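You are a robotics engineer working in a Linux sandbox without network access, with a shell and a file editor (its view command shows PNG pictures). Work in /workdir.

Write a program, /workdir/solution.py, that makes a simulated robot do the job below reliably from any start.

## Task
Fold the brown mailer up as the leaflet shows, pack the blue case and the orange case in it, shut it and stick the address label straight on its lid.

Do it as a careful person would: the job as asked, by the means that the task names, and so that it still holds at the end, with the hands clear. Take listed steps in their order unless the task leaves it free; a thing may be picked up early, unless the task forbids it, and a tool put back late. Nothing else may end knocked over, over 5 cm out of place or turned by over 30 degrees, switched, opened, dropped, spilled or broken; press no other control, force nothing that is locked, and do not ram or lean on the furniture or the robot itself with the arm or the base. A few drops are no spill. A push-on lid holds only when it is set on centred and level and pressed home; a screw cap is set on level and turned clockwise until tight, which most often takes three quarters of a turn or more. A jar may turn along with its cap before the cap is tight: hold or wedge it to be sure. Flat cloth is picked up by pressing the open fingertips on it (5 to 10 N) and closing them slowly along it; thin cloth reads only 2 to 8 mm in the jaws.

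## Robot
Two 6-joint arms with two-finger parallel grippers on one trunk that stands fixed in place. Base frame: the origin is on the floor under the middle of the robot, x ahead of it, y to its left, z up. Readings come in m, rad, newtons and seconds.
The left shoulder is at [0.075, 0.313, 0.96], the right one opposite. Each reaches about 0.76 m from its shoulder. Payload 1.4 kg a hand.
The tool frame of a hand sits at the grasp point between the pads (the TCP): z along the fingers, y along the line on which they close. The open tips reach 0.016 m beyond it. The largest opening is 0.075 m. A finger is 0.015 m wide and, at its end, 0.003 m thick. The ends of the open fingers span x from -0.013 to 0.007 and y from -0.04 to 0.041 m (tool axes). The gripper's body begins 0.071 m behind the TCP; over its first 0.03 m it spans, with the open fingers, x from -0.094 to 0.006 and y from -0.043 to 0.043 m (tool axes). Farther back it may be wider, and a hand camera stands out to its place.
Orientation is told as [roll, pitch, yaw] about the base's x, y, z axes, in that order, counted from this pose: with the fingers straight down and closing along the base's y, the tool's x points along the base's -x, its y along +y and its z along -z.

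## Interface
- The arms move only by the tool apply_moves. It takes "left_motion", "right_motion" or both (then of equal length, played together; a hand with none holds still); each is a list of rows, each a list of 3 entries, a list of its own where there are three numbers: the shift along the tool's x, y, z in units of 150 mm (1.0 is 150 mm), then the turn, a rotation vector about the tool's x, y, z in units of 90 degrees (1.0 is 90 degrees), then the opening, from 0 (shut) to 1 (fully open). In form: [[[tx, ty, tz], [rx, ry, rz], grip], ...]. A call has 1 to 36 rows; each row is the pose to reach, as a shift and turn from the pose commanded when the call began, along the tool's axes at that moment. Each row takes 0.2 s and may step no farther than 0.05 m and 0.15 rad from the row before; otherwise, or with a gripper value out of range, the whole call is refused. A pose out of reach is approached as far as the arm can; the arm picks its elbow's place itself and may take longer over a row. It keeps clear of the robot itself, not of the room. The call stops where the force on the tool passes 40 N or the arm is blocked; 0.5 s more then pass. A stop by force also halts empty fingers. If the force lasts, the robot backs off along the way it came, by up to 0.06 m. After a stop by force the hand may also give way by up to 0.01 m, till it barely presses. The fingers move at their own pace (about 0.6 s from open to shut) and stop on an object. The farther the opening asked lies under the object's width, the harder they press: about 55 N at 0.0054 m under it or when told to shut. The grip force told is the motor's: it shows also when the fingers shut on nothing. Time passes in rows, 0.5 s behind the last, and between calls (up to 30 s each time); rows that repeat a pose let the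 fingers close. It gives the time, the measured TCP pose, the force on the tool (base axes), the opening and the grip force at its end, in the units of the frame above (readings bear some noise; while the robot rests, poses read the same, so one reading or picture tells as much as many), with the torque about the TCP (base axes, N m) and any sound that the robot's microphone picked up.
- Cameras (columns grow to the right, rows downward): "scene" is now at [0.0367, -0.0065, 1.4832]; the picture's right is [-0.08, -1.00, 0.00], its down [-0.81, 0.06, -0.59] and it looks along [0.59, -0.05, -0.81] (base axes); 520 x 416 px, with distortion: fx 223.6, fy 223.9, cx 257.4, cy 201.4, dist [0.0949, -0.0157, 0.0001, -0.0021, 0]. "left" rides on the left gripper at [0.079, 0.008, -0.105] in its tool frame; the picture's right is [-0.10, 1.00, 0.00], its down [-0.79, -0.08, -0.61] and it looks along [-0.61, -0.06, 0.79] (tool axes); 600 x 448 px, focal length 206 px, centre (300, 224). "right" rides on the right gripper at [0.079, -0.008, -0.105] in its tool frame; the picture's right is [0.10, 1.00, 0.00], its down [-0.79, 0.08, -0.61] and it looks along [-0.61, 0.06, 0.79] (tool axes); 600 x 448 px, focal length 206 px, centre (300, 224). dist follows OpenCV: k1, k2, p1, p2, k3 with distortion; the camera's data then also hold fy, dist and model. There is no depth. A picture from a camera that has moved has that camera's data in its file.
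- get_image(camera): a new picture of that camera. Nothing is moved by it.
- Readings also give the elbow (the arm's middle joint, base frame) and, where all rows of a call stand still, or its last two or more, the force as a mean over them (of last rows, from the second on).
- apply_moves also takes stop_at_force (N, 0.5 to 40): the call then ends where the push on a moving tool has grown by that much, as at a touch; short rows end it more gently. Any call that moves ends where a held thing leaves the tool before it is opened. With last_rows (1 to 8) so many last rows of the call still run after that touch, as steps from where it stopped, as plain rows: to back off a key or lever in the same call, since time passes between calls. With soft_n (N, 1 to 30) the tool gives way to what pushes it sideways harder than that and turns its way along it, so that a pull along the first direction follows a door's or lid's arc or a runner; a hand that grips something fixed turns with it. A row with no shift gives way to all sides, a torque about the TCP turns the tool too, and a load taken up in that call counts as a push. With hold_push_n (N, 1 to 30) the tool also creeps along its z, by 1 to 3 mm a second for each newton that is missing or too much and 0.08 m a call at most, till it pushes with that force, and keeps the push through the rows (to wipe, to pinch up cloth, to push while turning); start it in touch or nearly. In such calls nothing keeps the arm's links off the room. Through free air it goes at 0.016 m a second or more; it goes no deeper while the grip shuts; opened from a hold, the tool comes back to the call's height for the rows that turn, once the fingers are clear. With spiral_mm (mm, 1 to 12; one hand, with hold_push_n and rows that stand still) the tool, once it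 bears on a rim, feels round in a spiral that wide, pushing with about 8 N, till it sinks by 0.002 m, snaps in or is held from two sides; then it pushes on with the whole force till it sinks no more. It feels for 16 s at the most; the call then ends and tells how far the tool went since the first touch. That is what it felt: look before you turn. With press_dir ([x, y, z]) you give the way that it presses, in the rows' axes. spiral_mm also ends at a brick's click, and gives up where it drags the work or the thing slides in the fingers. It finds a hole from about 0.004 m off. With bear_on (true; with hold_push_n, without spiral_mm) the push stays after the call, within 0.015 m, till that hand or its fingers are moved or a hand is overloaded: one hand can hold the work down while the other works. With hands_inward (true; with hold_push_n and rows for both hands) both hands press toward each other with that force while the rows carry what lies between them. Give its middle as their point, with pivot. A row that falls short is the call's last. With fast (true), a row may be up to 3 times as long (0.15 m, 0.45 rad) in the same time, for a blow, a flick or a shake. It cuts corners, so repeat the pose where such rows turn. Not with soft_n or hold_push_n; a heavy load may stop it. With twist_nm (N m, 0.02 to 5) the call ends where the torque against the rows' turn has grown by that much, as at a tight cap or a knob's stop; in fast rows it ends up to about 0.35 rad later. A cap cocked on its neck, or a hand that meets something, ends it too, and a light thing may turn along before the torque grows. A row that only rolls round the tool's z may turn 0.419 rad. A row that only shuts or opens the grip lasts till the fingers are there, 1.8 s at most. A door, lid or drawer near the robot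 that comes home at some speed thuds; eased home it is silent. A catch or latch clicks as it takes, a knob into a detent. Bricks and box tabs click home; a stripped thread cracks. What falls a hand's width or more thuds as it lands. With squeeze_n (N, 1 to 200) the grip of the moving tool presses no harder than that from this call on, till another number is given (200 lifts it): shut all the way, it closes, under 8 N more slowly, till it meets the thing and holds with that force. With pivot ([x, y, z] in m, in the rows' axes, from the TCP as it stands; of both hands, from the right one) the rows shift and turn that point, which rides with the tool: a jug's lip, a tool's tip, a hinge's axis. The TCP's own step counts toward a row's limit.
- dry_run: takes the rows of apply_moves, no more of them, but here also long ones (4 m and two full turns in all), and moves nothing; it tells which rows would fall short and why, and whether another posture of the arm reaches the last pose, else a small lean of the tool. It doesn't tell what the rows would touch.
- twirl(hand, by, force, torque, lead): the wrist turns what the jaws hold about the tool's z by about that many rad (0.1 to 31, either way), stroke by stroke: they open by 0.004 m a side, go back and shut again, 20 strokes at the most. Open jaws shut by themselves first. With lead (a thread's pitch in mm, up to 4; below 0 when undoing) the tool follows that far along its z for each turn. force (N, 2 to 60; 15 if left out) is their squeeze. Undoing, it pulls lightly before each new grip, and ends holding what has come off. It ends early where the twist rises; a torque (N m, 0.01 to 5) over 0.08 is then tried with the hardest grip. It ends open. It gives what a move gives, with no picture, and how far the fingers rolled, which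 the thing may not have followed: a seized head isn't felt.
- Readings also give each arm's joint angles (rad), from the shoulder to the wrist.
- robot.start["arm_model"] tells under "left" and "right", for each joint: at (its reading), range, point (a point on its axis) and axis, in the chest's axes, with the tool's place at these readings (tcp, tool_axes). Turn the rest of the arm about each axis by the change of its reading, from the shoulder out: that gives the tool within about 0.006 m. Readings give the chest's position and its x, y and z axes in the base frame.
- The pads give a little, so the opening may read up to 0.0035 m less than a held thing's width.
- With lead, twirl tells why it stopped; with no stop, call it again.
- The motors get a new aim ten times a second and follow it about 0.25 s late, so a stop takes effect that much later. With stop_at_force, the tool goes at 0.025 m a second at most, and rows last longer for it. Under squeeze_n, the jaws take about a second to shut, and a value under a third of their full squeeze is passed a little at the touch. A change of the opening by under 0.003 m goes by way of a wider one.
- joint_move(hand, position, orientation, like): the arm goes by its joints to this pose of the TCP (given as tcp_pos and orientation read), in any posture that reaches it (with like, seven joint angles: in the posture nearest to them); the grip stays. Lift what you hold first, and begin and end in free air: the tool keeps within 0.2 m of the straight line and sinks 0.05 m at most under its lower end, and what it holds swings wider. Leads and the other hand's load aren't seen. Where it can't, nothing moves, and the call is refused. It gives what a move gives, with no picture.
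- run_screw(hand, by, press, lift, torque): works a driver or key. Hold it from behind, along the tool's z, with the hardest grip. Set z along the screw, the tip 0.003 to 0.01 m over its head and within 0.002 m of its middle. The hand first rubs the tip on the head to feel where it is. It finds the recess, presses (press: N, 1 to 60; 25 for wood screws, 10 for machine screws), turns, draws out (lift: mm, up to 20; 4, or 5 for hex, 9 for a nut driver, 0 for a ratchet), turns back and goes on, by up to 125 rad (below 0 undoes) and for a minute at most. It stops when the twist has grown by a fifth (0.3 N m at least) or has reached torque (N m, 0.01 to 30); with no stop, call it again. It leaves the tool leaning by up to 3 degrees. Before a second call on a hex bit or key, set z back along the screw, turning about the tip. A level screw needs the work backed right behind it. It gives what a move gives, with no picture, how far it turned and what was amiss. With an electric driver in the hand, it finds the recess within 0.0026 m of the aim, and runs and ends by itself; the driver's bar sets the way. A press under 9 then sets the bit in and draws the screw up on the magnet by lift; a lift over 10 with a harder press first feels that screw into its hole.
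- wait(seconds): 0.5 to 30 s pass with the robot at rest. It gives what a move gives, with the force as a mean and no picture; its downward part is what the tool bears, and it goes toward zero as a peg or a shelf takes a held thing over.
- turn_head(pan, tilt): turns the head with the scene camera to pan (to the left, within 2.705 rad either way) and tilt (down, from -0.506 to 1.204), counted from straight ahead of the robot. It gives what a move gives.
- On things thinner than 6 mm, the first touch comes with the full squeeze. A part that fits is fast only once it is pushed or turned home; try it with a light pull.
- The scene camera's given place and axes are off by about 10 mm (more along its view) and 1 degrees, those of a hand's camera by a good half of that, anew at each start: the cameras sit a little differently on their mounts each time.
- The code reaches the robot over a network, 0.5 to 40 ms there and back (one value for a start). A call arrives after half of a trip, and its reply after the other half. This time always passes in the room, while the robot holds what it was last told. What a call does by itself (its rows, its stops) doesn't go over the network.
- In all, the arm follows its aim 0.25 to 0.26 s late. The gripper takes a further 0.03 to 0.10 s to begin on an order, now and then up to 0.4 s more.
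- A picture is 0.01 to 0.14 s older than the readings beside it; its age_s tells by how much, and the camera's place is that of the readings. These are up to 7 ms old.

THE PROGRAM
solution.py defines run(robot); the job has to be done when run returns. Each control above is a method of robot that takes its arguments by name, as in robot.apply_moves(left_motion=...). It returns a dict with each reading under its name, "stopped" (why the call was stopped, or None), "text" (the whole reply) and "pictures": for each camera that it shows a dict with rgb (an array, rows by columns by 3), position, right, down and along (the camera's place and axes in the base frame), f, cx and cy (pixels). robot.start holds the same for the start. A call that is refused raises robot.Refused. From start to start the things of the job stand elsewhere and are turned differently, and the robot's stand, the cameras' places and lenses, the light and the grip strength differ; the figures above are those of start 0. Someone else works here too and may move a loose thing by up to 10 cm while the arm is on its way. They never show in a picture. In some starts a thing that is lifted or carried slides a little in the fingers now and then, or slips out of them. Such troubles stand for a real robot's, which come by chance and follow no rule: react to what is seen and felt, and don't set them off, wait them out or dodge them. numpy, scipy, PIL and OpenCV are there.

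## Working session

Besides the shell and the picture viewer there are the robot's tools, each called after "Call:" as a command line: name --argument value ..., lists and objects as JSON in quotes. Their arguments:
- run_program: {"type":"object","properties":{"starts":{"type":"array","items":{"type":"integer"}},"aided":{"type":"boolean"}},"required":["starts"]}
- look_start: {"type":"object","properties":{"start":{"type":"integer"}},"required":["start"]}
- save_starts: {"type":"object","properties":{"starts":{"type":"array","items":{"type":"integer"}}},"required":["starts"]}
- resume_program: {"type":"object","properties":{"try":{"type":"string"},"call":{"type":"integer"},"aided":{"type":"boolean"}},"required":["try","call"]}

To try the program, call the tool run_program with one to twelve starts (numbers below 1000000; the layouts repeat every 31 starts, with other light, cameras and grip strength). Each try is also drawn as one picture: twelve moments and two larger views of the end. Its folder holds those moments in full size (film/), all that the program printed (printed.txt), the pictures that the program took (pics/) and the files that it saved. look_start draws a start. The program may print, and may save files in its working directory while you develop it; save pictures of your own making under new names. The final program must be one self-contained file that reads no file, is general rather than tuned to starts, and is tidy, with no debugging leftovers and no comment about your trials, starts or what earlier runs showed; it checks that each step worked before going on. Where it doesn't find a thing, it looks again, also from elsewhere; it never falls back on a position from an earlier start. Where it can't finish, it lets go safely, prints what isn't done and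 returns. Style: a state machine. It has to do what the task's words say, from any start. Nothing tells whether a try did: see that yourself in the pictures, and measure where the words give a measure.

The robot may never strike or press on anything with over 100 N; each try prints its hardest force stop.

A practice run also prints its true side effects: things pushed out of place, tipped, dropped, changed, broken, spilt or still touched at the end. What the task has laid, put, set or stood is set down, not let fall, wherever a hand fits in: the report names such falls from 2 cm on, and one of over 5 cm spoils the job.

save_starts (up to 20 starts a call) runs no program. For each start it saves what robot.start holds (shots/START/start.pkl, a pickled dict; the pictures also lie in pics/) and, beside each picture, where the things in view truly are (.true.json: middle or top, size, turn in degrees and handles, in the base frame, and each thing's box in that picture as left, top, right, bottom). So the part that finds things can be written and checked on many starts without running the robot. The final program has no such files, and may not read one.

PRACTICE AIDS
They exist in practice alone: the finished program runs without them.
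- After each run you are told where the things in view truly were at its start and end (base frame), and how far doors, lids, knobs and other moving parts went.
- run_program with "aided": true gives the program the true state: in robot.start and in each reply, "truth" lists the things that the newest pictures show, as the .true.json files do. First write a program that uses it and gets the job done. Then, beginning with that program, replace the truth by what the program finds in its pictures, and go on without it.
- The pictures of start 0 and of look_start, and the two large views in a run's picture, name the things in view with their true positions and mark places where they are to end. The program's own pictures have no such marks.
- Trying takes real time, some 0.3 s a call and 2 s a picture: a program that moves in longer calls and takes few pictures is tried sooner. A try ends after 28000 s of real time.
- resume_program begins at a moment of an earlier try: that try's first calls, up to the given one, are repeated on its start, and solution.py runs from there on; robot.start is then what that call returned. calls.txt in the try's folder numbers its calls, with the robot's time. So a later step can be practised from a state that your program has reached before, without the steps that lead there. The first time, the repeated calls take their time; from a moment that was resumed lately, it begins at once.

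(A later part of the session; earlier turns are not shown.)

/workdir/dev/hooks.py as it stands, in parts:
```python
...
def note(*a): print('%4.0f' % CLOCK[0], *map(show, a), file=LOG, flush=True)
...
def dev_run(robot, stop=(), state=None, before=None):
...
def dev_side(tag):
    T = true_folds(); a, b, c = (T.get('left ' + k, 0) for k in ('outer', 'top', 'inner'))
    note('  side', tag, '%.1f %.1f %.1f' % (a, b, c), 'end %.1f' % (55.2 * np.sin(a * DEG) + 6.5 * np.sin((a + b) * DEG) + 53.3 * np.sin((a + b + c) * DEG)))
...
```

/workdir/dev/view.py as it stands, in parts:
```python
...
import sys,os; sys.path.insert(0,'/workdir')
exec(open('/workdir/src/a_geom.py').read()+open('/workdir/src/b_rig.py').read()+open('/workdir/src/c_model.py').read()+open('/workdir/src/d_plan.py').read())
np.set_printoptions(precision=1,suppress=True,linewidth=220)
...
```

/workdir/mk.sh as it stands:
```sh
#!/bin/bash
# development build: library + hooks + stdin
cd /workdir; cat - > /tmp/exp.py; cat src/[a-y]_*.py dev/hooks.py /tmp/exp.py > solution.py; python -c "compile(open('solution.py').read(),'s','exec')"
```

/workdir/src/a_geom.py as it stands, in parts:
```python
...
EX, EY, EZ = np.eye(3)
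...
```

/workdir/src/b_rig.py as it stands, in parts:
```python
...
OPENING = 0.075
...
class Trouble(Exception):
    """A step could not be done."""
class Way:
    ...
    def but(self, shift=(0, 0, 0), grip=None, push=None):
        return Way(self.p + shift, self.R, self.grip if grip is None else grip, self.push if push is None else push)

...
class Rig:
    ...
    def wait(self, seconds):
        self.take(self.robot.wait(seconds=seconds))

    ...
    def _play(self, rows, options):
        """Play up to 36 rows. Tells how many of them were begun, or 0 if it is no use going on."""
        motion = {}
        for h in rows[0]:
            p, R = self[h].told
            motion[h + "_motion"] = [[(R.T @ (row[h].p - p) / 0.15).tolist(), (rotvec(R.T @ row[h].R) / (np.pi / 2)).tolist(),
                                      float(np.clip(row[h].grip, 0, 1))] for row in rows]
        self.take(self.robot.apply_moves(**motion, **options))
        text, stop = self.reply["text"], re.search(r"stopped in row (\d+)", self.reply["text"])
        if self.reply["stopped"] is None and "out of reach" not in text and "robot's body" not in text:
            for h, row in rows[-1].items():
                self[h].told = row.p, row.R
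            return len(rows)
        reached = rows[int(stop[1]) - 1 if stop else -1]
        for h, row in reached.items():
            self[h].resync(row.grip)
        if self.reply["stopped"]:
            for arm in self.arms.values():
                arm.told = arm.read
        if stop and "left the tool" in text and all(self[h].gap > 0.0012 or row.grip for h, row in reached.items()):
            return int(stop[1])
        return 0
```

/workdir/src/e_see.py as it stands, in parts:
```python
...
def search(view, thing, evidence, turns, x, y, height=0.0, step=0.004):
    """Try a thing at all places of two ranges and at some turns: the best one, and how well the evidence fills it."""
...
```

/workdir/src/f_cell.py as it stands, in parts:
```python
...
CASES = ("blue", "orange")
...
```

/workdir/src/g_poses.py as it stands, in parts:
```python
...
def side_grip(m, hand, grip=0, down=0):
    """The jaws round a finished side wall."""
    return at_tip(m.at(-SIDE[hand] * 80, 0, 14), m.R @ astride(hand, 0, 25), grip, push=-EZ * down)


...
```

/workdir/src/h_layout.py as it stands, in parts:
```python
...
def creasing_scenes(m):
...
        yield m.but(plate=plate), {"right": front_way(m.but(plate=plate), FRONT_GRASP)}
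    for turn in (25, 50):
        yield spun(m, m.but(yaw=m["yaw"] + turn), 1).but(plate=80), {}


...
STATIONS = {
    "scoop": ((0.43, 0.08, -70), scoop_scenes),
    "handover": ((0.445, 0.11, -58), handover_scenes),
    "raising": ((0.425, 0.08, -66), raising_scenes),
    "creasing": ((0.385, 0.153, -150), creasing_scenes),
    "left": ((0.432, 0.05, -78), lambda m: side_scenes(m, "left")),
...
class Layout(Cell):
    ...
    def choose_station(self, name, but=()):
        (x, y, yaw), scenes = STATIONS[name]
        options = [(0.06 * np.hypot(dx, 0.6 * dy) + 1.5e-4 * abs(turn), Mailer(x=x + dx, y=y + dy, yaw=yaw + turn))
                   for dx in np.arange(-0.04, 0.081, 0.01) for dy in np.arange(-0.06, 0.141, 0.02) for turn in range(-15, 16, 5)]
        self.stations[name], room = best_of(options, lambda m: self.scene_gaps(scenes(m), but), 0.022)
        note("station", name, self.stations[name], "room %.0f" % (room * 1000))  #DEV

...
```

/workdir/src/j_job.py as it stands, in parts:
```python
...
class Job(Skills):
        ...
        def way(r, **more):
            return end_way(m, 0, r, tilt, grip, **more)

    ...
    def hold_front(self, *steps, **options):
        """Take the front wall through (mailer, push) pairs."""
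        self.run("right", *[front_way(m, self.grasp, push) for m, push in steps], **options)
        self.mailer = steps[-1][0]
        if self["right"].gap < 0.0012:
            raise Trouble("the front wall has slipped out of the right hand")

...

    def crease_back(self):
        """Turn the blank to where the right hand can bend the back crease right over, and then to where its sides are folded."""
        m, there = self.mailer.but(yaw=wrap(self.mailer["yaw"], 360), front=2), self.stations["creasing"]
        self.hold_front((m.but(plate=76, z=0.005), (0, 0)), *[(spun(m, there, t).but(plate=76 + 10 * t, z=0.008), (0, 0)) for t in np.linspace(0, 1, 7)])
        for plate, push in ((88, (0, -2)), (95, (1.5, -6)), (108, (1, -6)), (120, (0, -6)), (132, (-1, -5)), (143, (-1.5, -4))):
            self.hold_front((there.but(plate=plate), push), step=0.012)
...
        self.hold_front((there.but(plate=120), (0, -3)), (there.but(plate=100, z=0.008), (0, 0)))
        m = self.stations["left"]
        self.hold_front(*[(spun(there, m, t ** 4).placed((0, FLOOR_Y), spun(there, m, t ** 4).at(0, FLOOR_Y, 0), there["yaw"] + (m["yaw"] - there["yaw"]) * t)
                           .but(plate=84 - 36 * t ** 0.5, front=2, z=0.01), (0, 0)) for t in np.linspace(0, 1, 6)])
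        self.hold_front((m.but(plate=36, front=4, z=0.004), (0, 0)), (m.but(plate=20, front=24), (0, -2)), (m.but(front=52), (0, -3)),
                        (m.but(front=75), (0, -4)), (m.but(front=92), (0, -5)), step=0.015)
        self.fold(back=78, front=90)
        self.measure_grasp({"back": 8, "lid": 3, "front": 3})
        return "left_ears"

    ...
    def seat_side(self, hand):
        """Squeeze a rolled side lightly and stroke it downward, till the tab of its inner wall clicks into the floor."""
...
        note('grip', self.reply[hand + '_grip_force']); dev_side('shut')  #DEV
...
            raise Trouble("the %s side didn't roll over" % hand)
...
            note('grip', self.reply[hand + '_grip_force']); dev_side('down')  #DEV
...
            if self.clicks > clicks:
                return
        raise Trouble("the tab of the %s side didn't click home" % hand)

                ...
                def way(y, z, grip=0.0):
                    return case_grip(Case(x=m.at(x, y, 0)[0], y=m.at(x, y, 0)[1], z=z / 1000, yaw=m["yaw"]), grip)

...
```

```bash
cd /workdir && ./l 13 | sed -n '/STATE crease_back/,$p' | grep -v follow | tail -n +7
```

```text
 264   .hold_front r(41 130 82) lag(-4 3 -5) g2.2 back 136 front -6 | m -4 3 -7 t137
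 265   .hold_front r(40 141 74) lag(-5 -1 3) g2.2 back 138 front -2 lid 7 | m -4 -1 -1 t145
 265 axes left floor room 12 off 1
 271   .press_on l(-24 66 24) lag(1 -2 8) g0.0  | m -3 -8 6 t144
 273   .flatten_ba l(-23 72 27) lag(2 1 15) g0.0 r(37 156 64) lag(-8 -1 19) g2.4 back 140 front 6 lid 13 | m -4 -1 6 t153
 273 139.800 12.900 m -4 -1 6 t153
 274   .ease l(-23 73 28) lag(2 2 16) g0.0  | m -5 -1 7 t154
 275   .lift_off l(-25 74 71) lag(-0 3 -1) g0.0 lbe -9 lo 5 rbe -6 | m -4 0 7 t156
 279   .go l(-67 -290 245) lag(3 1 1) g74.6 front 3 | m -4 1 7 t156
 282   .hold_front r(44 68 118) lag(-0 -2 -6) g2.2 back 98 front -0 lid 1 rbe 0 | m 1 -39 21 t99
 286   .hold_front r(68 184 94) lag(0 -1 -4) g2.2 back 74 | m 15 87 -16 77d t48
 290   .hold_front r(43 -43 18) lag(-1 6 -1) g2.4 front 90 | m -9 -9 -47 0d
 290   fit n206/0.86 m -6 -3 -0 0d back 75(74) lid -1(0) front 90(90)
 290 grasp [46.8 16.5 29.6]
 290 STATE left_ears #63 at <x 441 y -4 yaw -73 front 90 back 75 lid -1> back 74 front 90 lbe -9 cpu 8
 291   .hold_front r(46 -51 17) lag(-1 -2 -1) g2.3  | m -6 -3 -0 0d
 291 axes left left back ear room 8 off 19
 299   .go l(-105 79 21) lag(-2 1 -1) g0.0 lbe 2 | m -6 -3 -0 0d
 300   .overbend l(-109 46 31) lag(1 -1 1) g0.0 lbe 22 | m -6 -3 -0 0d
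 310   .overbend l(-116 18 54) lag(-1 0 0) g0.0 lbe 86 | m -6 -3 -0 0d
 310 axes left left front ear room 10 off 34
 317   .overbend l(-110 -41 28) lag(0 -3 -0) g0.0 lfe 26 lo 2 | m -6 -2 -0 0d
 326   .overbend l(-109 -15 53) lag(0 0 -1) g0.0 lfe 87 | m -6 -2 -0 0d
 326   fit n154/0.76 m -6 -3 -0 0d back 71(70) lid -1(0)
 326 STATE left_side #85 at <x 441 y -4 yaw -73 front 92 back 71 lid -1> back 70 front 92 lbe 86 lfe 87 lo 4 cpu 11
 332   .ease r(46 -48 19) lag(-1 1 1) g2.3  | m -6 -2 1 0d
 333   .under_side r(46 -44 56) lag(-1 6 -2) g2.3 front 68 | m -5 1 19 0d t22
 334   .under_side l(-181 -20 11) lag(-0 0 -2) g0.0  | m -5 1 19 0d t22
 336   .under_side l(-171 -10 48) lag(2 -2 3) g0.0 r(48 -43 16) lag(1 7 -2) g2.3 front 90 li 7 lo 23 lt 8 | m -5 8 -0 0d
 336   fit n199/0.83 m -6 -2 -0 0d back 72(71) lo 24(23) li 14(7)
 340   .stand_side l(-83 -8 101) lag(4 -0 -1) g0.0 lo 87 | m -6 -2 -0 0d
 343   .left_side l(-204 -10 76) lag(-1 -2 -1) g0.0 li 1 lo 42 lt 1 | m -6 -2 -0 0d
 343 axes left left wing room 11 off 19
 352   .nudge_back l(-88 50 92) lag(-0 2 -1) g0.0 lw 5 | m -6 -2 -0 0d
 354   .nudge_back l(-138 85 84) lag(-0 -1 -1) g0.0 back 83 lw 2 | m -6 -2 -0 0d
 360   .left_side l(-170 -8 52) lag(-0 -0 -0) g0.0  | m -6 -2 -0 0d
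 362   .stand_side l(-81 -7 102) lag(6 1 1) g0.0 lbe 90 lfe 90 lo 90 lt 4 | m -6 -2 -0 0d
 363   .roll_side l(-63 -7 97) lag(2 1 1) g0.0 li 13 lt 19 | m -6 -2 -0 0d
 364   .roll_side l(-62 -8 81) lag(9 0 2) g44.9 lt 54 | m -6 -2 -0 0d
 365   .roll_side l(-64 -7 66) lag(9 1 -1) g60.0 lt 74 | m -6 -2 -0 0d
 366   .roll_side l(-63 -9 54) lag(8 -1 -4) g59.1 lt 87 | m -6 -2 -0 0d
 367   .roll_side l(-63 -10 45) lag(7 -2 -3) g53.1 li 23 | m -6 -2 -0 0d
 369   .roll_side l(-64 -11 33) lag(3 -3 -5) g39.7 li 42 lt 91 | m -6 -2 -0 0d
 370   .roll_side l(-69 -8 25) lag(2 0 1) g32.2 li 55 | m -6 -2 -0 0d
 371   .roll_side l(-72 -7 19) lag(3 1 3) g26.1 li 65 | m -6 -2 -0 0d
 374   .seat_side l(-74 -6 18) lag(6 -6 2) g21.2 li 78 lt 87 | m -6 -2 -0 0d
 374 grip 4.300
 374   side shut 88.8 87.1 77.6 end 4.5
 374 FAIL Trouble("the left side didn't roll over") [('left_side', 1891), ('seat_side', 1870)] back 84 front 90 lbe 89 lfe 89 li 78 lo 89 lt 87
```

```bash
cd /workdir && python - <<'E'
p='src/j_job.py'; s=open(p).read()
a=s.index('    def flatten_back(self'); b=s.index('    def crease_back(self):')
s=s[:a]+s[b:]
s=s.replace('''        self.flatten_back(there.but(plate=146), there.but(plate=158))
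''','''        self.hold_front((there.but(plate=146), (-1.5, -4)))
        self.wait(30)
''')
a=s.index('        way, clicks = side_grip(self.mailer, hand)'); b=s.index('        raise Trouble("the tab of the %s side')
s=s[:a]+'''        way, clicks = side_grip(self.mailer, hand).but(EZ * 0.003), self.clicks
        self.run(hand, way, rest=6, squeeze_n=20, step=0.005)
        width = self[hand].gap
        note('grip', self.reply[hand + '_grip_force']); dev_side('shut')  #DEV
        if not 0.005 < width < 0.014:
            raise Trouble("the %s side didn't roll over" % hand)
        for pinch in (0.0002, 0.0006, 0.001):
            light = way.but(grip=(width - pinch) / OPENING)
            self.run(hand, light.but(grip=0.18), light, rest=3, squeeze_n=200)
            note('grip', self.reply[hand + '_grip_force']); dev_side('light')  #DEV
            self.run(hand, light.but(push=-14 * EZ), light.but(-EZ * 0.011, push=-14 * EZ), ramp=4, step=0.003, rest=2)
            note('grip', self.reply[hand + '_grip_force']); dev_side('down')  #DEV
            self.run(hand, light.but(-EZ * 0.008), ramp=8)
            self.run(hand, way.but(-EZ * 0.008, grip=0.18), rest=1)
            self.run(hand, way.but(grip=0.18), step=0.005)
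            if self.clicks > clicks:
                return
'''+s[b:]
open(p,'w').write(s)
p='src/h_layout.py'; s=open(p).read()
s=s.replace('for plate in (84, 115, 145, 160):','for plate in (84, 115, 148):')
open(p,'w').write(s)
E
./mk.sh <<'E'
def again(job):
    for name in list(STATIONS)[1:]: job.choose_station(name, but=CASES)
def run(robot): dev_run(robot, before=again)
E
```

```text
(no output)
```

Call:
resume_program --try "079_start13" --call 89 --aided true

```text
start 13: the program ran to its end; ended at 211 s after 18 calls; force stops 0; side effects: pin mailer left inner is still touched; picture: runs/093_start13/film.png
truly, at the start (base frame, m): brown mailer middle [0.431, -0.007, 0.741], turned -88.0 degrees; blue case middle [0.578, 0.268, 0.748], turned 11.0 degrees; brown mailer inside top [0.435, -0.006, 0.743], turned -88.0 degrees; orange case middle [0.593, 0.175, 0.748], turned 90.0 degrees; address label middle [0.512, -0.339, 0.815], turned -79.0 degrees; brown mailer right front ear middle [0.359, -0.11, 0.741], turned to -0.0 degrees (shut 90.0, open 0.0); brown mailer right outer wall middle [0.434, -0.118, 0.741], turned to -0.0 degrees (shut 90.0, open 0.0); brown mailer front wall middle [0.354, -0.009, 0.741], turned to 0.0 degrees (shut 90.0, open 0.0); brown mailer right wall top middle [0.435, -0.148, 0.741], turned to -0.0 degrees (shut 90.0, open 0.0); brown mailer left front ear middle [0.352, 0.092, 0.741], turned to -0.0 degrees (shut 90.0, open 0.0); brown mailer right inner wall middle [0.436, -0.178, 0.741], turned to -0.0 degrees (shut 90.0, open 0.0); brown mailer left inner wall middle [0.426, 0.165, 0.741], turned to -0.0 degrees (shut 90.0, open 0.0); brown mailer left wall top middle [0.427, 0.135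, 0.741], turned to -0.0 degrees (shut 90.0, open 0.0); brown mailer left outer wall middle [0.428, 0.104, 0.741], turned to -0.0 degrees (shut 90.0, open 0.0); brown mailer right back ear middle [0.51, -0.106, 0.741], turned to 0.0 degrees (shut 90.0, open 0.0); brown mailer back wall middle [0.508, -0.004, 0.741], turned to -0.0 degrees (shut 90.0, open 0.0)
truly, at the end (base frame, m): brown mailer middle [0.446, 0.021, 0.742], turned -64.0 degrees; blue case middle [0.6, 0.302, 0.748], turned -89.0 degrees; brown mailer inside top [0.449, 0.023, 0.743], turned -64.0 degrees; orange case middle [0.515, 0.334, 0.748], turned 147.0 degrees; address label middle [0.512, -0.339, 0.815], turned -79.0 degrees; brown mailer left inner wall middle [0.371, 0.172, 0.761], turned to 7.4 degrees (shut 90.0, open 0.0); brown mailer left wall top middle [0.383, 0.148, 0.75], turned to 7.1 degrees (shut 90.0, open 0.0); brown mailer right outer wall middle [0.495, -0.078, 0.742], turned to 0.1 degrees (shut 90.0, open 0.0); brown mailer front wall middle [0.377, -0.013, 0.742], turned to 0.2 degrees (shut 90.0, open 0.0); brown mailer right front ear middle [0.423, -0.103, 0.742], turned to 0.1 degrees (shut 90.0, open 0.0); brown mailer left outer wall middle [0.396, 0.12, 0.745], turned to 8.2 degrees (shut 90.0, open 0.0); brown mailer right wall top middle [0.509, -0.106, 0.742], turned to -0.1 degrees (shut 90.0, open 0.0); brown mailer back wall middle [0.515, 0.055, 0.742], turned to 0.0 degrees (shut 90.0, open 0.0); brown mailer right back ear middle [0.558, -0.036, 0.742], turned to 0.1 degrees (shut 90.0, open 0.0); brown mailer left front ear middle [0.333, 0.078, 0.742], turned to 0.0 degrees (shut 90.0, open 0.0); brown mailer right inner wall middle [0.522, -0.133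, 0.742], turned to 0.1 degrees (shut 90.0, open 0.0)
truly, parts that move: brown mailer right front ear turns from 90 (shut) to 0 (open) degrees: -0 at the start, -0 to 0.1 on the way, 0.1 at the end; brown mailer right outer wall turns from 90 (shut) to 0 (open) degrees: -0 at the start, -0 to 0.1 on the way, 0.1 at the end; brown mailer front wall turns from 90 (shut) to 0 (open) degrees: 0 at the start, 0 to 0.2 on the way, 0.2 at the end; brown mailer right wall top turns from 90 (shut) to 0 (open) degrees: -0 at the start, -0.1 to -0 on the way, -0.1 at the end; brown mailer left front ear turns from 90 (shut) to 0 (open) degrees: -0 at the start, -0 to -0 on the way, 0 at the end; brown mailer right inner wall turns from 90 (shut) to 0 (open) degrees: -0 at the start, -0 to 0.1 on the way, 0.1 at the end; brown mailer left inner wall turns from 90 (shut) to 0 (open) degrees: -0 at the start, -0 to 11.5 on the way, 7.4 at the end; brown mailer left wall top turns from 90 (shut) to 0 (open) degrees: -0 at the start, -0.1 to 12.7 on the way, 7.1 at the end
```

```bash
cd /workdir && ./l 13 | sed -n '/STATE crease_back/,$p' | grep -v follow | tail -n +9
```

```text
(no output)
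```

```bash
cd /workdir && ./l 13 | tail -n 14; cat runs/093_start13/calls.txt | tail -4
```

```text
 199   side touch [  3.4 -23.3   1.6] 0.2 1.0 1.0 end 2.4
 200   .scoop_side l(-173 -23 14) lag(2 1 2) g41.9 lo 3 | m -6 -1 -0 1d
 203   .scoop_side l(-155 -23 66) lag(3 1 -1) g41.7 li 12 lo 21 lt 13 | m -6 -1 -0 1d
 203   side up 21.1 12.7 11.5 end 61.4
 204   .scoop_side l(-187 -24 30) lag(-2 -0 -1) g41.3 li 1 lo 6 lt 1 | m -6 -1 -0 1d
 204   side off 5.9 1.0 1.1 end 13.9
 206   .scoop_side l(-180 -24 7) lag(1 -0 -1) g26.8  | m -6 -1 -0 1d
 206   side in 4.2 0.3 0.5 end 9.2
 209   .scoop_side l(-175 -25 26) lag(-7 -1 -7) g23.1 lo 9 | m -5 -0 -0 1d
 209   side under 8.6 2.8 2.4 end 22.3
 210    >> stopped in row 2 (left hand): the held thing left the tool; the commanded pose is now the measured one
 211    >> stopped in row 2 (left hand): the held thing left the tool; the commanded pose is now the measured one
 211   .scoop_side l(-176 -26 24) lag(4 -1 7) g3.8 li 7 lt 7 | m -6 -1 1 0d
 211 FAIL Trouble('a move was stopped: stopped in row 2 (left hand): the held thing left the tool; the commanded pose is now the measured one') [('pinch_side', 1718), ('scoop_side', 1705), ('run', 890), ('run_both', 894)
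104 206.5 s apply_moves
105 208.6 s apply_moves
106 209.9 s apply_moves
107 210.9 s apply_moves
```

```bash
cd /workdir && python - <<'E'
p='src/b_rig.py'; s=open(p).read()
s=s.replace('''        if stop and "left the tool" in text and all(self[h].gap > 0.0012 or row.grip for h, row in reached.items()):
            return int(stop[1])
''','''        loose = re.search(r"row (\\d+) \\((\\w+) hand\\): the held thing left the tool", text)
        if loose and (self[loose[2]].gap > 0.0012 or self[loose[2]].goal.grip):
            return int(loose[1])
''')
open(p,'w').write(s)
E
./mk.sh <<'E'
def again(job):
    for name in list(STATIONS)[1:]: job.choose_station(name, but=CASES)
def run(robot): dev_run(robot, before=again)
E
grep -h "left the tool" runs/*/log.txt | cut -c1-120 | sed 's/^ *[0-9]* *//' | sort | uniq -c
```

```text
      2 >> stopped in row 1 (left hand): the held thing left the tool; the commanded pose is now the measured one
      7 >> stopped in row 2 (left hand): the held thing left the tool; the commanded pose is now the measured one
      1 >> stopped in row 5 (right hand): the held thing left the tool; the commanded pose is now the measured one
      2 FAIL Trouble('a move was stopped: stopped in row 2 (left hand): the held thing left the tool; the commanded pose is
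```

Call:
resume_program --try "079_start13" --call 89 --aided true

```text
start 13: the program ran to its end; ended at 714 s after 290 calls; force stops 0; side effects: pp label is still touched; picture: runs/094_start13/film.png
truly, at the start (base frame, m): brown mailer middle [0.431, -0.007, 0.741], turned -88.0 degrees; blue case middle [0.578, 0.268, 0.748], turned 11.0 degrees; brown mailer inside top [0.435, -0.006, 0.743], turned -88.0 degrees; orange case middle [0.593, 0.175, 0.748], turned 90.0 degrees; address label middle [0.512, -0.339, 0.815], turned -79.0 degrees; brown mailer right front ear middle [0.359, -0.11, 0.741], turned to -0.0 degrees (shut 90.0, open 0.0); brown mailer right outer wall middle [0.434, -0.118, 0.741], turned to -0.0 degrees (shut 90.0, open 0.0); brown mailer front wall middle [0.354, -0.009, 0.741], turned to 0.0 degrees (shut 90.0, open 0.0); brown mailer right wall top middle [0.435, -0.148, 0.741], turned to -0.0 degrees (shut 90.0, open 0.0); brown mailer left front ear middle [0.352, 0.092, 0.741], turned to -0.0 degrees (shut 90.0, open 0.0); brown mailer right inner wall middle [0.436, -0.178, 0.741], turned to -0.0 degrees (shut 90.0, open 0.0); brown mailer left inner wall middle [0.426, 0.165, 0.741], turned to -0.0 degrees (shut 90.0, open 0.0); brown mailer left wall top middle [0.427, 0.135, 0.741], turned to -0.0 degrees (shut 90.0, open 0.0); brown mailer left outer wall middle [0.428, 0.104, 0.741], turned to -0.0 degrees (shut 90.0, open 0.0); brown mailer right back ear middle [0.51, -0.106, 0.741], turned to 0.0 degrees (shut 90.0, open 0.0); brown mailer back wall middle [0.508, -0.004, 0.741], turned to -0.0 degrees (shut 90.0, open 0.0)
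truly, at the end (base frame, m): brown mailer middle [0.288, 0.045, 0.741], turned -49.0 degrees; blue case middle [0.315, 0.022, 0.751], turned -46.0 degrees; brown mailer inside top [0.291, 0.048, 0.743], turned -49.0 degrees; orange case middle [0.28, 0.062, 0.751], turned 136.0 degrees; address label middle [0.294, -0.385, 0.963], turned 95.0 degrees; yellow lead middle [0.363, 0.462, 0.743]; green lead middle [0.447, 0.462, 0.743]; yellow plug middle [0.34, 0.588, 0.747], turned 5.0 degrees; yellow plug middle [0.386, 0.588, 0.747], turned 1.0 degrees; green plug middle [0.424, 0.588, 0.747], turned 177.0 degrees; green plug middle [0.47, 0.588, 0.747], turned 1.0 degrees; label feeder middle [0.559, -0.33, 0.777], turned -79.0 degrees; brown mailer left lid wing middle [0.254, 0.108, 0.837], turned to 96.4 degrees (shut 90.0, open 0.0); brown mailer left wall top middle [0.235, 0.105, 0.797], turned to 82.1 degrees (shut 90.0, open 0.0); brown mailer lid middle [0.314, 0.068, 0.842], turned to 15.9 degrees (shut 90.0, open 0.0); brown mailer left outer wall middle [0.233, 0.108, 0.769], turned to 89.5 degrees (shut 90.0, open 0.0)
truly, parts that move: brown mailer right front ear turns from 90 (shut) to 0 (open) degrees: -0 at the start, -0 to 156.8 on the way, 89.8 at the end; brown mailer right outer wall turns from 90 (shut) to 0 (open) degrees: -0 at the start, -1.5 to 90.9 on the way, 89.5 at the end; brown mailer front wall turns from 90 (shut) to 0 (open) degrees: 0 at the start, -5.8 to 91.8 on the way, 82.4 at the end; brown mailer right wall top turns from 90 (shut) to 0 (open) degrees: -0 at the start, -0.1 to 89.7 on the way, 87.8 at the end; brown mailer left front ear turns from 90 (shut) to 0 (open) degrees: -0 at the start, -1.3 to 152.5 on the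 way, 89.3 at the end; brown mailer right inner wall turns from 90 (shut) to 0 (open) degrees: -0 at the start, -0 to 111.3 on the way, 91.4 at the end; brown mailer left inner wall turns from 90 (shut) to 0 (open) degrees: -0 at the start, -3.4 to 110.2 on the way, 97.1 at the end; brown mailer left wall top turns from 90 (shut) to 0 (open) degrees: -0 at the start, -2.4 to 91.2 on the way, 82.1 at the end
```

```bash
cd /workdir && ./l 13 | sed -n '/STATE crease_back/,$p' | grep -v follow | tail -n +9; ./l 13 1
```

```text
 269   .hold_front r(37 145 72) lag(-6 0 6) g2.2  | m -4 -4 7 t147
 302   .hold_front r(41 70 118) lag(-2 1 -5) g2.2 back 97 lid 1 | m 0 -37 24 t98
 306   .hold_front r(66 183 95) lag(-1 0 -3) g2.2 back 73 | m 14 90 -15 77d t49
 310   .hold_front r(40 -40 18) lag(-2 9 -0) g2.0 front 89 | m -9 -5 -46 0d
 310   fit n205/0.92 m -6 -3 1 0d back 74(73) lid -1(1) front 90(89)
 310 grasp [44.2 16.2 30.1]
 310 STATE left_ears #61 at <x 444 y -3 yaw -73 front 90 back 74 lid -1> back 73 front 89 lbe -4 cpu 7
 311   .hold_front r(46 -50 16) lag(2 -1 -1) g2.1 front 92 | m -6 -3 -0 0d
 311 axes left left back ear room 8 off 19
 318   .go l(-105 79 21) lag(-2 1 -0) g0.2 lbe 2 | m -6 -3 -0 0d
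 320   .overbend l(-109 47 32) lag(0 -0 1) g0.2 lbe 21 | m -6 -3 -0 0d
 329   .overbend l(-117 17 54) lag(-1 -1 -0) g0.2 lbe 85 | m -6 -3 -0 0d
 329 axes left left front ear room 10 off 34
 336   .overbend l(-109 -40 28) lag(1 -1 0) g0.2 lfe 28 lo 2 | m -6 -3 -0 0d
 345   .overbend l(-110 -14 54) lag(-0 1 0) g0.2 lfe 86 | m -6 -3 -0 0d
 345   fit n160/0.78 m -6 -3 -0 0d back 71(70) lid -1(0)
 345 STATE left_side #83 at <x 445 y -3 yaw -73 front 92 back 71 lid -1> back 70 front 92 lbe 85 lfe 86 lo 3 cpu 9
 352   .ease r(43 -48 19) lag(-1 2 1) g2.1  | m -6 -1 1 0d
 353   .under_side r(42 -43 58) lag(-2 6 1) g2.1 front 66 | m -6 1 21 0d t24
 354   .under_side l(-181 -20 12) lag(0 -0 -1) g0.2  | m -6 1 21 0d t24
 356   .under_side l(-171 -9 47) lag(2 -1 2) g0.2 r(46 -42 16) lag(2 8 -2) g2.1 front 90 li 8 lo 22 lt 9 | m -6 8 -0 0d
 356   fit n193/0.81 m -6 -3 -0 1d back 72(71) lo 24(22) li 12(8)
 359   .stand_side l(-84 -8 101) lag(3 -0 -0) g0.2 lbe 88 lfe 89 lo 86 | m -6 -3 -0 1d
 362   .left_side l(-203 -8 77) lag(0 -0 -0) g0.2 lfe 86 li 1 lo 41 lt 1 | m -6 -3 -0 1d
 362 axes left left wing room 11 off 19
 368   .go l(-88 97 79) lag(-0 -2 1) g0.2 lbe 85 | m -6 -3 -0 1d
 370   .nudge_back l(-88 50 92) lag(-0 2 -0) g0.2 lw 5 | m -6 -3 -0 1d
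 372   .nudge_back l(-140 85 82) lag(-2 -1 -2) g0.2 back 82 lw 2 | m -6 -3 -0 1d
 377   .left_side l(-169 -8 51) lag(-0 0 -1) g0.2  | m -6 -3 -0 1d
 380   .stand_side l(-83 -7 102) lag(4 1 0) g0.2 lbe 89 lfe 89 lo 89 | m -6 -3 -0 1d
 381   .roll_side l(-65 -7 98) lag(0 1 2) g0.2 li 13 lt 17 | m -6 -3 -0 1d
 382   .roll_side l(-65 -8 81) lag(6 0 1) g44.6 lt 52 | m -6 -3 -0 1d
 383   .roll_side l(-65 -7 65) lag(8 1 -2) g59.8 lt 74 | m -6 -3 -0 1d
 384   .roll_side l(-64 -8 56) lag(8 0 -2) g58.6 lt 83 | m -6 -3 -0 1d
 385   .roll_side l(-63 -9 45) lag(7 -1 -3) g52.7 li 26 lt 88 | m -6 -3 -0 1d
 386   .roll_side l(-64 -9 34) lag(3 -1 -4) g39.2 li 44 | m -6 -3 -0 1d
 387   .roll_side l(-70 -7 27) lag(2 1 2) g31.0 li 58 | m -6 -3 -0 1d
 389   .roll_side l(-72 -4 18) lag(2 4 2) g26.0 back 83 li 68 lt 91 | m -6 -3 -0 1d
 391   .seat_side l(-79 -4 17) lag(1 -4 0) g8.7 li 108 lt 72 | m -6 -3 -0 1d
 391 grip 24.600
 391   side shut 89.9 71.7 108.5 end 4.0
 393   .seat_side l(-79 -3 17) lag(1 -3 0) g8.9  | m -6 -3 -0 1d
 393 grip 8.100
 393   side light 90.0 69.8 110.2 end 4.1
 395    >> heard: click
 395   .seat_side l(-81 -4 5) lag(-1 -4 -1) g9.4 li 97 lt 83 | m -6 -3 -0 1d
 395 grip 8.800
 395   side down 89.6 83.3 97.2 end 2.7
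 396   .seat_side l(-79 -2 6) lag(1 -2 -3) g9.4  | m -6 -3 -0 1d
 397   .seat_side l(-79 -1 9) lag(1 -1 -0) g13.5  | m -6 -3 -0 1d
 398   .seat_side l(-81 2 16) lag(-1 2 -1) g13.5  | m -6 -3 -0 1d
 398 STATE swap_hands #111 at <x 455 y 0 yaw -74 front 92 back 83 lid -1> back 82 front 90 lbe 89 lfe 89 li 97 lo 90 lt 82 cpu 10
 399   .shut l(-80 1 16) lag(0 1 2) g8.9  | m -6 -3 1 1d
 400   .ease r(42 -51 18) lag(-2 9 1) g2.1  | m -6 -3 1 1d
 401   .let_go r(44 -52 18) lag(0 8 0) g19.2  | m -6 -3 1 1d
 402   .let_go r(78 -56 76) lag(-1 2 -2) g19.2  | m -6 -3 1 1d
 409   .carry_box l(-202 32 15) lag(-4 -3 1) g8.8  | m -131 13 1 -10d t1
 410   .swap_hands l(-83 -4 15) lag(-3 -4 1) g8.8  | m -10 -8 1 1d
 410   fit n209/0.99 m -7 -6 1 1d back 84(82) lid -1(1)
 410 STATE right_side #119 at <x 437 y 123 yaw -85 front 83 back 84 lid -1> back 82 front 89 lbe 90 lfe 90 li 98 lo 90 lt 83 cpu 11
 410 axes right right back ear room 9 off 19
 417   .overbend r(107 46 32) lag(-3 4 2) g0.1 rbe 32 | m -6 -5 -0 1d
 426   .overbend r(117 15 46) lag(2 2 -5) g0.1 rbe 89 | m -6 -5 -0 1d
 426 axes right right front ear room 10 off 32
 432   .overbend r(111 -43 25) lag(1 -1 -5) g0.1 rfe 26 | m -6 -5 1 1d
 442   .overbend r(111 -18 53) lag(1 2 -5) g0.1 rfe 89 | m -6 -5 -0 1d
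 442   fit n157/0.97 m -6 -6 -0 1d back 84(82) lid -1(1)
 448   .ease l(-78 4 15) lag(-2 2 1) g8.8  | m -5 -2 1 1d
 449   .under_side l(-81 3 15) lag(-1 1 -0) g8.8  | m -6 -2 18 1d t12
 450   .under_side r(184 -17 10) lag(3 3 -3) g0.1  | m -6 -2 18 1d t12
 452   .under_side r(173 -7 44) lag(-0 1 -1) g0.1 l(-78 1 14) lag(-2 -1 0) g8.9 ri 8 ro 17 rt 9 | m -5 -1 3 2d t2
 452   fit n185/0.89 m -4 -6 3 0d t2 back 83(82) ro 21(17) ri 7(8)
 455   .stand_side r(84 -7 97) lag(-3 1 -4) g0.1 ro 87 | m -4 -6 2 0d t1
 456   .roll_side r(69 -7 93) lag(3 1 -3) g0.1 ri 12 ro 90 rt 16 | m -4 -6 2 0d t1
 457   .roll_side r(66 -8 74) lag(-5 0 -5) g44.6 rbe 94 rfe 96 rt 61 | m -4 -6 1 0d t1
 458   .roll_side r(68 -6 59) lag(-5 2 -8) g59.5 rbe 92 rfe 92 rt 82 | m -4 -6 1 0d
 459   .roll_side r(67 -8 49) lag(-5 -0 -10) g58.8 ri 19 rt 88 | m -4 -6 1 0d
 460   .roll_side r(66 -9 38) lag(-5 -1 -10) g52.7 ri 32 | m -4 -6 1 0d
 461   .roll_side r(66 -9 29) lag(-2 -1 -9) g39.9 ri 46 | m -4 -6 -0 0d
 462   .roll_side r(73 -5 19) lag(2 3 -5) g31.0 ri 64 | m -4 -6 -0 0d
 463   .roll_side r(76 -4 13) lag(2 4 -2) g25.8 ri 72 | m -4 -6 -0 0d
 465   .seat_side r(83 -3 13) lag(3 -3 -4) g9.2 ri 111 rt 69 | m -4 -6 -0 0d
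 465 grip 16.600
 465   side shut 89.6 82.6 98.0 end 2.8
 467   .seat_side r(83 -1 12) lag(3 -1 -5) g9.2  | m -4 -6 1 0d
 467 grip 9.400
 467   side light 89.6 82.7 97.8 end 2.8
 469    >> heard: click
 469    >> stopped in row 8 (right hand): the held thing left the tool; the commanded pose is now the measured one
 471   .seat_side r(83 -4 2) lag(3 -4 -4) g9.5 ri 100 rt 80 | m -4 -5 -0 0d
 471 grip 6.500
 471   side down 89.6 82.7 97.8 end 2.8
 472   .seat_side r(83 -1 6) lag(3 -1 -3) g9.5 rfe 89 | m -5 -5 1 0d
 473   .seat_side r(82 -0 9) lag(2 -0 -0) g13.1  | m -4 -5 1 0d
 474   .seat_side r(83 -2 15) lag(3 -2 -2) g13.1  | m -4 -5 1 0d
 474   .ease r(83 -2 15) lag(3 -2 -2) g13.1  | m -4 -5 1 0d
 475   .let_go r(84 -2 17) lag(4 -2 -0) g30.4  | m -4 -5 1 0d
 477   .let_go r(81 -37 88) lag(1 -3 -2) g30.4  | m -4 -6 1 0d
 481   .go r(524 -210 248) lag(1 -1 4) g75.0 front 84 | m -4 -6 1 0d
 481 station closing <x 430 y 60 yaw -90> room 22
 484   .carry_box l(-17 -18 16) lag(0 -6 2) g8.8  | m 55 -32 2 -6d t1
 485   .ease l(-77 -4 17) lag(3 -4 3) g8.8  | m -5 -10 2 1d t1
 486   .let_go l(-76 -3 18) lag(4 -3 4) g33.7  | m -5 -9 -0 1d
 487   .let_go l(-79 -38 87) lag(1 -4 0) g33.7  | m -5 -9 -0 1d
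 487 STATE pack #170 at <x 430 y 60 yaw -90 front 82 back 83 lid -1> back 83 front 84 lbe 89 lfe 89 li 97 lo 90 lt 82 rbe 89 rfe 89 ri 100 ro 90 rt 80 cpu 14
 491 case blue filled 0.48 <x 608 y 295 yaw 89> n47/0.81 sd 1.1 0.6 1.5
 491   fit n403/0.92 m -6 -5 -0 1d back 84(83) lid -0(0)
 495 case blue filled 0.41 <x 605 y 293 yaw 89> n34/0.59 sd 0.9 0.7 1.8
 496   .take_case l(-230 176 5) lag(3 -5 -3) g67.6  | m -6 -5 -0 1d
 498   .shut l(-230 176 3) lag(3 -5 -5) g43.9  | m -6 -5 -0 1d
 500   .pack l(-231 174 75) lag(2 -7 -8) g43.9  | m -6 -5 -0 1d
 500   fit n402/0.91 m -6 -5 -0 1d back 84(83) lid -1(0)
 508   .pack l(28 -4 11) lag(-2 -8 -0) g43.9  | m -6 -5 -0 1d
 508   .pack l(29 -3 11) lag(-1 -7 -0) g51.8  | m -6 -5 -0 1d
 510   .pack l(31 -12 94) lag(1 -4 1) g51.8  | m -6 -5 -0 1d
 514 case orange filled 0.30 <x 522 y 328 yaw 147> n33/0.57 sd 0.9 0.9 1.7
 514   fit n394/0.90 m -7 -5 -0 1d back 84(83) lid -0(0)
 519 case orange filled 0.45 <x 519 y 326 yaw 145> n51/0.88 sd 0.8 0.9 1.7
 520   .take_case l(-265 91 5) lag(2 -5 -3) g67.3  | m -7 -5 -0 1d
 522   .shut l(-264 91 4) lag(3 -4 -4) g43.5  | m -7 -5 -0 1d
 523   .pack l(-265 91 78) lag(2 -5 -5) g43.7  | m -7 -5 -0 1d
 523   fit n410/0.93 m -6 -5 -0 1d back 84(83) lid -1(0)
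 530   .pack l(-31 -5 9) lag(-1 -9 -2) g43.7  | m -6 -5 -0 1d
 531   .pack l(-31 -3 10) lag(-1 -7 -1) g51.7  | m -8 -6 -0 -0d
 532   .pack l(-29 -11 93) lag(1 -3 -0) g51.7  | m -8 -6 -0 -0d
 536 STATE fold_wings #197 at <x 426 y 59 yaw -90 front 82 back 84 lid -1> back 83 front 84 lbe 89 lfe 89 li 97 lo 90 lt 82 rbe 89 rfe 89 ri 100 ro 90 rt 80 cpu 16
 536   fit n418/0.90 m -6 -5 -0 1d back 84(83) lid -1(0) flap -0(0)
 542   .hold_flap l(-24 63 164) lag(1 -3 -1) g59.6  | m -6 -5 -0 1d
 543   .shut l(-23 62 163) lag(2 -0 0) g17.8 lid 5 | m -6 -5 -0 1d
 544   .hold_flap l(-24 58 161) lag(1 -4 -2) g2.3 flap 19 | m -7 0 -0 -0d
 544   fit n374/0.88 m -5 -6 -0 0d back 85(83) lid 4(6) flap 21(19)
 544 axes right right wing room 8 off 77
 554   .go r(94 83 141) lag(-2 5 30) g0.0 rw -6 | m -6 -5 -0 1d
 555   .overbend r(97 43 128) lag(-6 -2 16) g0.0 rw -0 | m -6 -5 -0 1d
 565   .overbend r(91 -4 119) lag(2 -2 -1) g0.0  | m -6 -5 -0 1d
 572   .ease l(-24 52 162) lag(1 -4 -1) g2.2  | m -6 -5 -0 1d
 574   .let_go l(-24 55 163) lag(1 -1 0) g59.9 flap 8 lid 1 | m -6 -5 -0 1d
 574   .let_go l(-59 36 221) lag(0 1 1) g59.9  | m -6 -5 -0 1d
 578   fit n387/0.83 m -6 -6 -0 0d back 84(83) lid -0(1) flap 7(8)
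 584   .hold_flap r(25 62 163) lag(-0 -2 -3) g59.6  | m -6 -6 -0 0d
 586   .shut r(24 59 160) lag(-1 -3 -2) g2.5 flap 20 lid 6 | m -6 -1 -0 1d
 586   .hold_flap r(25 59 159) lag(0 -3 -3) g2.4  | m -6 -1 1 1d
 586   fit n334/0.86 m -6 -5 1 1d back 86(83) lid 2(6) flap 22(19)
 586 axes left left wing room 6 off 15
 595   .overbend l(-98 43 115) lag(5 -2 3) g0.1 lw 33 | m -6 -6 -0 1d
 605   .overbend l(-106 12 132) lag(1 -5 -2) g0.1 lw 97 | m -6 -5 -0 1d
 610 STATE bend_flap #235 at <x 436 y 63 yaw -90 front 82 back 86 lid 2 flap 22> back 83 flap 18 front 83 lbe 89 lfe 89 li 97 lo 90 lt 82 lw 97 lid 7 rbe 89 rfe 89 ri 100 ro 90 rt 80 cpu 22
 612   .bend_flap r(27 74 155) lag(2 -5 -2) g2.3 flap 45 lid -1 | m -6 -5 3 1d t3
 613   .bend_flap r(26 91 146) lag(1 -1 -2) g2.1 flap 75 | m -5 -4 10 1d t11
 614   .bend_flap r(25 94 143) lag(0 -2 1) g2.1 flap 95 | m -5 -4 11 1d t13
 615   .bend_flap r(25 97 140) lag(-0 -1 3) g2.1 flap 109 | m -5 -4 12 1d t14
 617   .bend_flap r(26 63 157) lag(1 1 -0) g2.1 flap 64 | m -6 -5 -0 1d
 617   .ease r(26 63 157) lag(1 0 -1) g2.1  | m -6 -5 -0 1d
 619   .let_go r(25 63 158) lag(0 0 1) g59.8 flap 54 | m -6 -5 -0 1d
 620   .let_go r(61 14 191) lag(1 1 -1) g59.8  | m -6 -5 -0 1d
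 624   fit n394/0.78 m -7 -5 -0 1d back 82(82) lid -1(-1) flap 56(54)
 624 STATE tuck_lid #245 at <x 436 y 62 yaw -90 front 82 back 82 lid -1 flap 56> back 82 flap 54 front 83 lbe 89 lfe 89 li 97 lo 89 lt 82 lw 97 rbe 89 rfe 89 ri 100 ro 90 rt 80 cpu 22
 629   .tuck_lid l(-10 79 179) lag(2 -2 -4) g75.1 flap 58 lid 4 | m -7 -5 -0 1d
 630   .tuck_lid l(-11 64 169) lag(1 1 -2) g75.0 flap 72 lid 9 | m -7 -5 -0 1d
 632   .tuck_lid l(-11 49 149) lag(1 -2 -2) g66.8 back 84 flap 96 lid 12 | m -7 -5 -0 1d
 632   .tuck_lid l(-11 43 143) lag(1 -1 2) g49.3 flap 110 | m -7 -5 -0 1d
 633   .tuck_lid l(-10 39 140) lag(2 -1 8) g27.5 flap 122 lid 7 | m -7 -5 -0 1d
 634   .tuck_lid l(-10 41 137) lag(2 3 10) g23.3 flap 132 | m -7 -5 -0 1d
 636   .tuck_lid l(-10 19 126) lag(2 3 7) g23.1 back 91 flap 141 lid 12 | m -7 -5 -0 1d
 637   .tuck_lid l(-10 10 118) lag(2 6 8) g22.1 flap 145 lid 21 | m -7 -5 -0 1d
 638   .tuck_lid l(-10 3 110) lag(2 10 13) g29.3 flap 140 lid 26 | m -7 -5 -0 1d
 639   .tuck_lid l(-9 -3 101) lag(3 13 16) g37.4 flap 134 lid 31 | m -7 -5 -0 1d
 640   .tuck_lid l(-9 -5 96) lag(3 18 18) g37.4 lid 35 | m -7 -5 -0 1d
 642   .tuck_lid l(-8 -4 86) lag(4 20 19) g48.3 flap 121 | m -7 -6 -0 1d
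 642    >> stopped in row 2 (left hand): the held thing left the tool; the commanded pose is now the measured one
 647   .go r(84 3 106) lag(39 14 7) g5.2 lid 24 rw 28 | m -25 -15 -0 10d
 649   .tuck_lid r(79 4 102) lag(34 20 27) g5.2 flap 119 rt 83 rw 32 | m -30 -13 1 11d
 652   .tuck_lid l(-32 -44 125) lag(0 -5 -2) g68.0 flap 53 lid 28 ri 92 rt 87 rw 37 | m -59 -41 6 27d t4
 655   .go l(-358 -135 245) lag(0 -1 1) g74.1 flap 63 rw 23 | m -86 -25 15 14d t10
 657   .tuck_lid r(37 9 95) lag(-8 28 37) g3.6 rw 38 | m -70 -42 7 31d t5
 658   .tuck_lid r(37 6 95) lag(-8 33 37) g3.2  | m -70 -42 7 31d t5
 659   .ease r(36 10 98) lag(-9 37 40) g3.2  | m -70 -43 7 31d t5
 660   .lift_off r(44 -16 110) lag(-1 11 2) g2.4 lid 15 rw 51 | m -31 -97 6 50d t4
 664   fit n306/0.81 m -6 -1 -0 1d back 71(91) lid 85(16)
 664 STATE take_label #269 at <x 341 y 87 yaw -44 front 88 back 71 lid 85 flap 90> back 91 flap 64 front 82 lbe 89 lfe 89 li 97 lo 90 lt 82 lw 96 lid 16 rbe 89 rfe 90 ri 91 ro 90 rt 88 rw 51 cpu 23
 664 label filled 0.35 0.88 <x 513 y -345 z 75 yaw -79> n55/0.95 sd 0.8 0.7 1.7
 672 label <x 513 y -345 z 75 yaw -79> <x 512 y -340 z 75 yaw -79> n22/0.46 sd 3.9 1.2 2.1
 673   .take_label r(412 -214 76) lag(2 -2 -0) g37.2  | m -6 -1 -0 1d
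 676   .shut r(413 -213 83) lag(3 -0 7) g0.3  | m -6 -1 -0 1d
 680   .take_label r(418 -202 153) lag(0 -1 3) g0.3  | m -6 -1 -0 1d
 680 STATE stick_label #275 at <x 341 y 87 yaw -44 front 88 back 71 lid 85 flap 90> back 91 flap 64 front 82 lbe 89 lfe 89 li 97 lo 90 lt 82 lw 96 lid 16 rbe 89 rfe 90 ri 91 ro 90 rt 88 rw 51 cpu 23
 680   fit n298/0.81 m -7 -1 -0 1d
 684   .go r(18 -9 117) lag(0 -1 -3) g0.3 rw 22 | m -14 -1 -0 3d
 687   .stick_labe r(19 -12 84) lag(1 -3 -3) g0.3  | m -14 -1 -0 3d
 689   .stick_labe r(20 -20 55) lag(2 -6 -7) g0.3  | m -14 -1 -0 3d
 693   .go l(16 35 87) lag(-2 5 2) g0.1 lid 22 | m -11 -2 1 -1d
 695   .stick_labe l(20 39 59) lag(2 9 1) g0.1 lid 18 | m -11 -8 -0 -2d
 696   .stick_labe r(20 -15 68) lag(2 -1 1) g12.5  | m -10 -9 -0 -2d
 699   .stick_labe r(19 -51 78) lag(1 -1 -2) g12.5  | m -10 -9 -0 -2d
 708   .stick_labe l(22 -10 60) lag(4 14 2) g0.1  | m -11 -57 -0 -4d
 709   .ease l(23 -22 63) lag(5 2 5) g0.1  | m -10 -67 -0 -5d t2
 710   .lift_off l(18 -27 109) lag(0 -3 1) g0.1  | m -10 -67 -0 -5d
 714 DONE back 91 flap 64 front 82 lbe 89 lfe 89 li 97 lo 90 lt 82 lw 96 lid 16 rbe 89 rfe 90 ri 91 ro 90 rt 88 rw 22
/workdir/runs/094_start13
 714 DONE back 91 flap 64 front 82 lbe 89 lfe 89 li 97 lo 90 lt 82 lw 96 lid 16 rbe 89 rfe 90 ri 91 ro 90 rt 88 rw 22
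```

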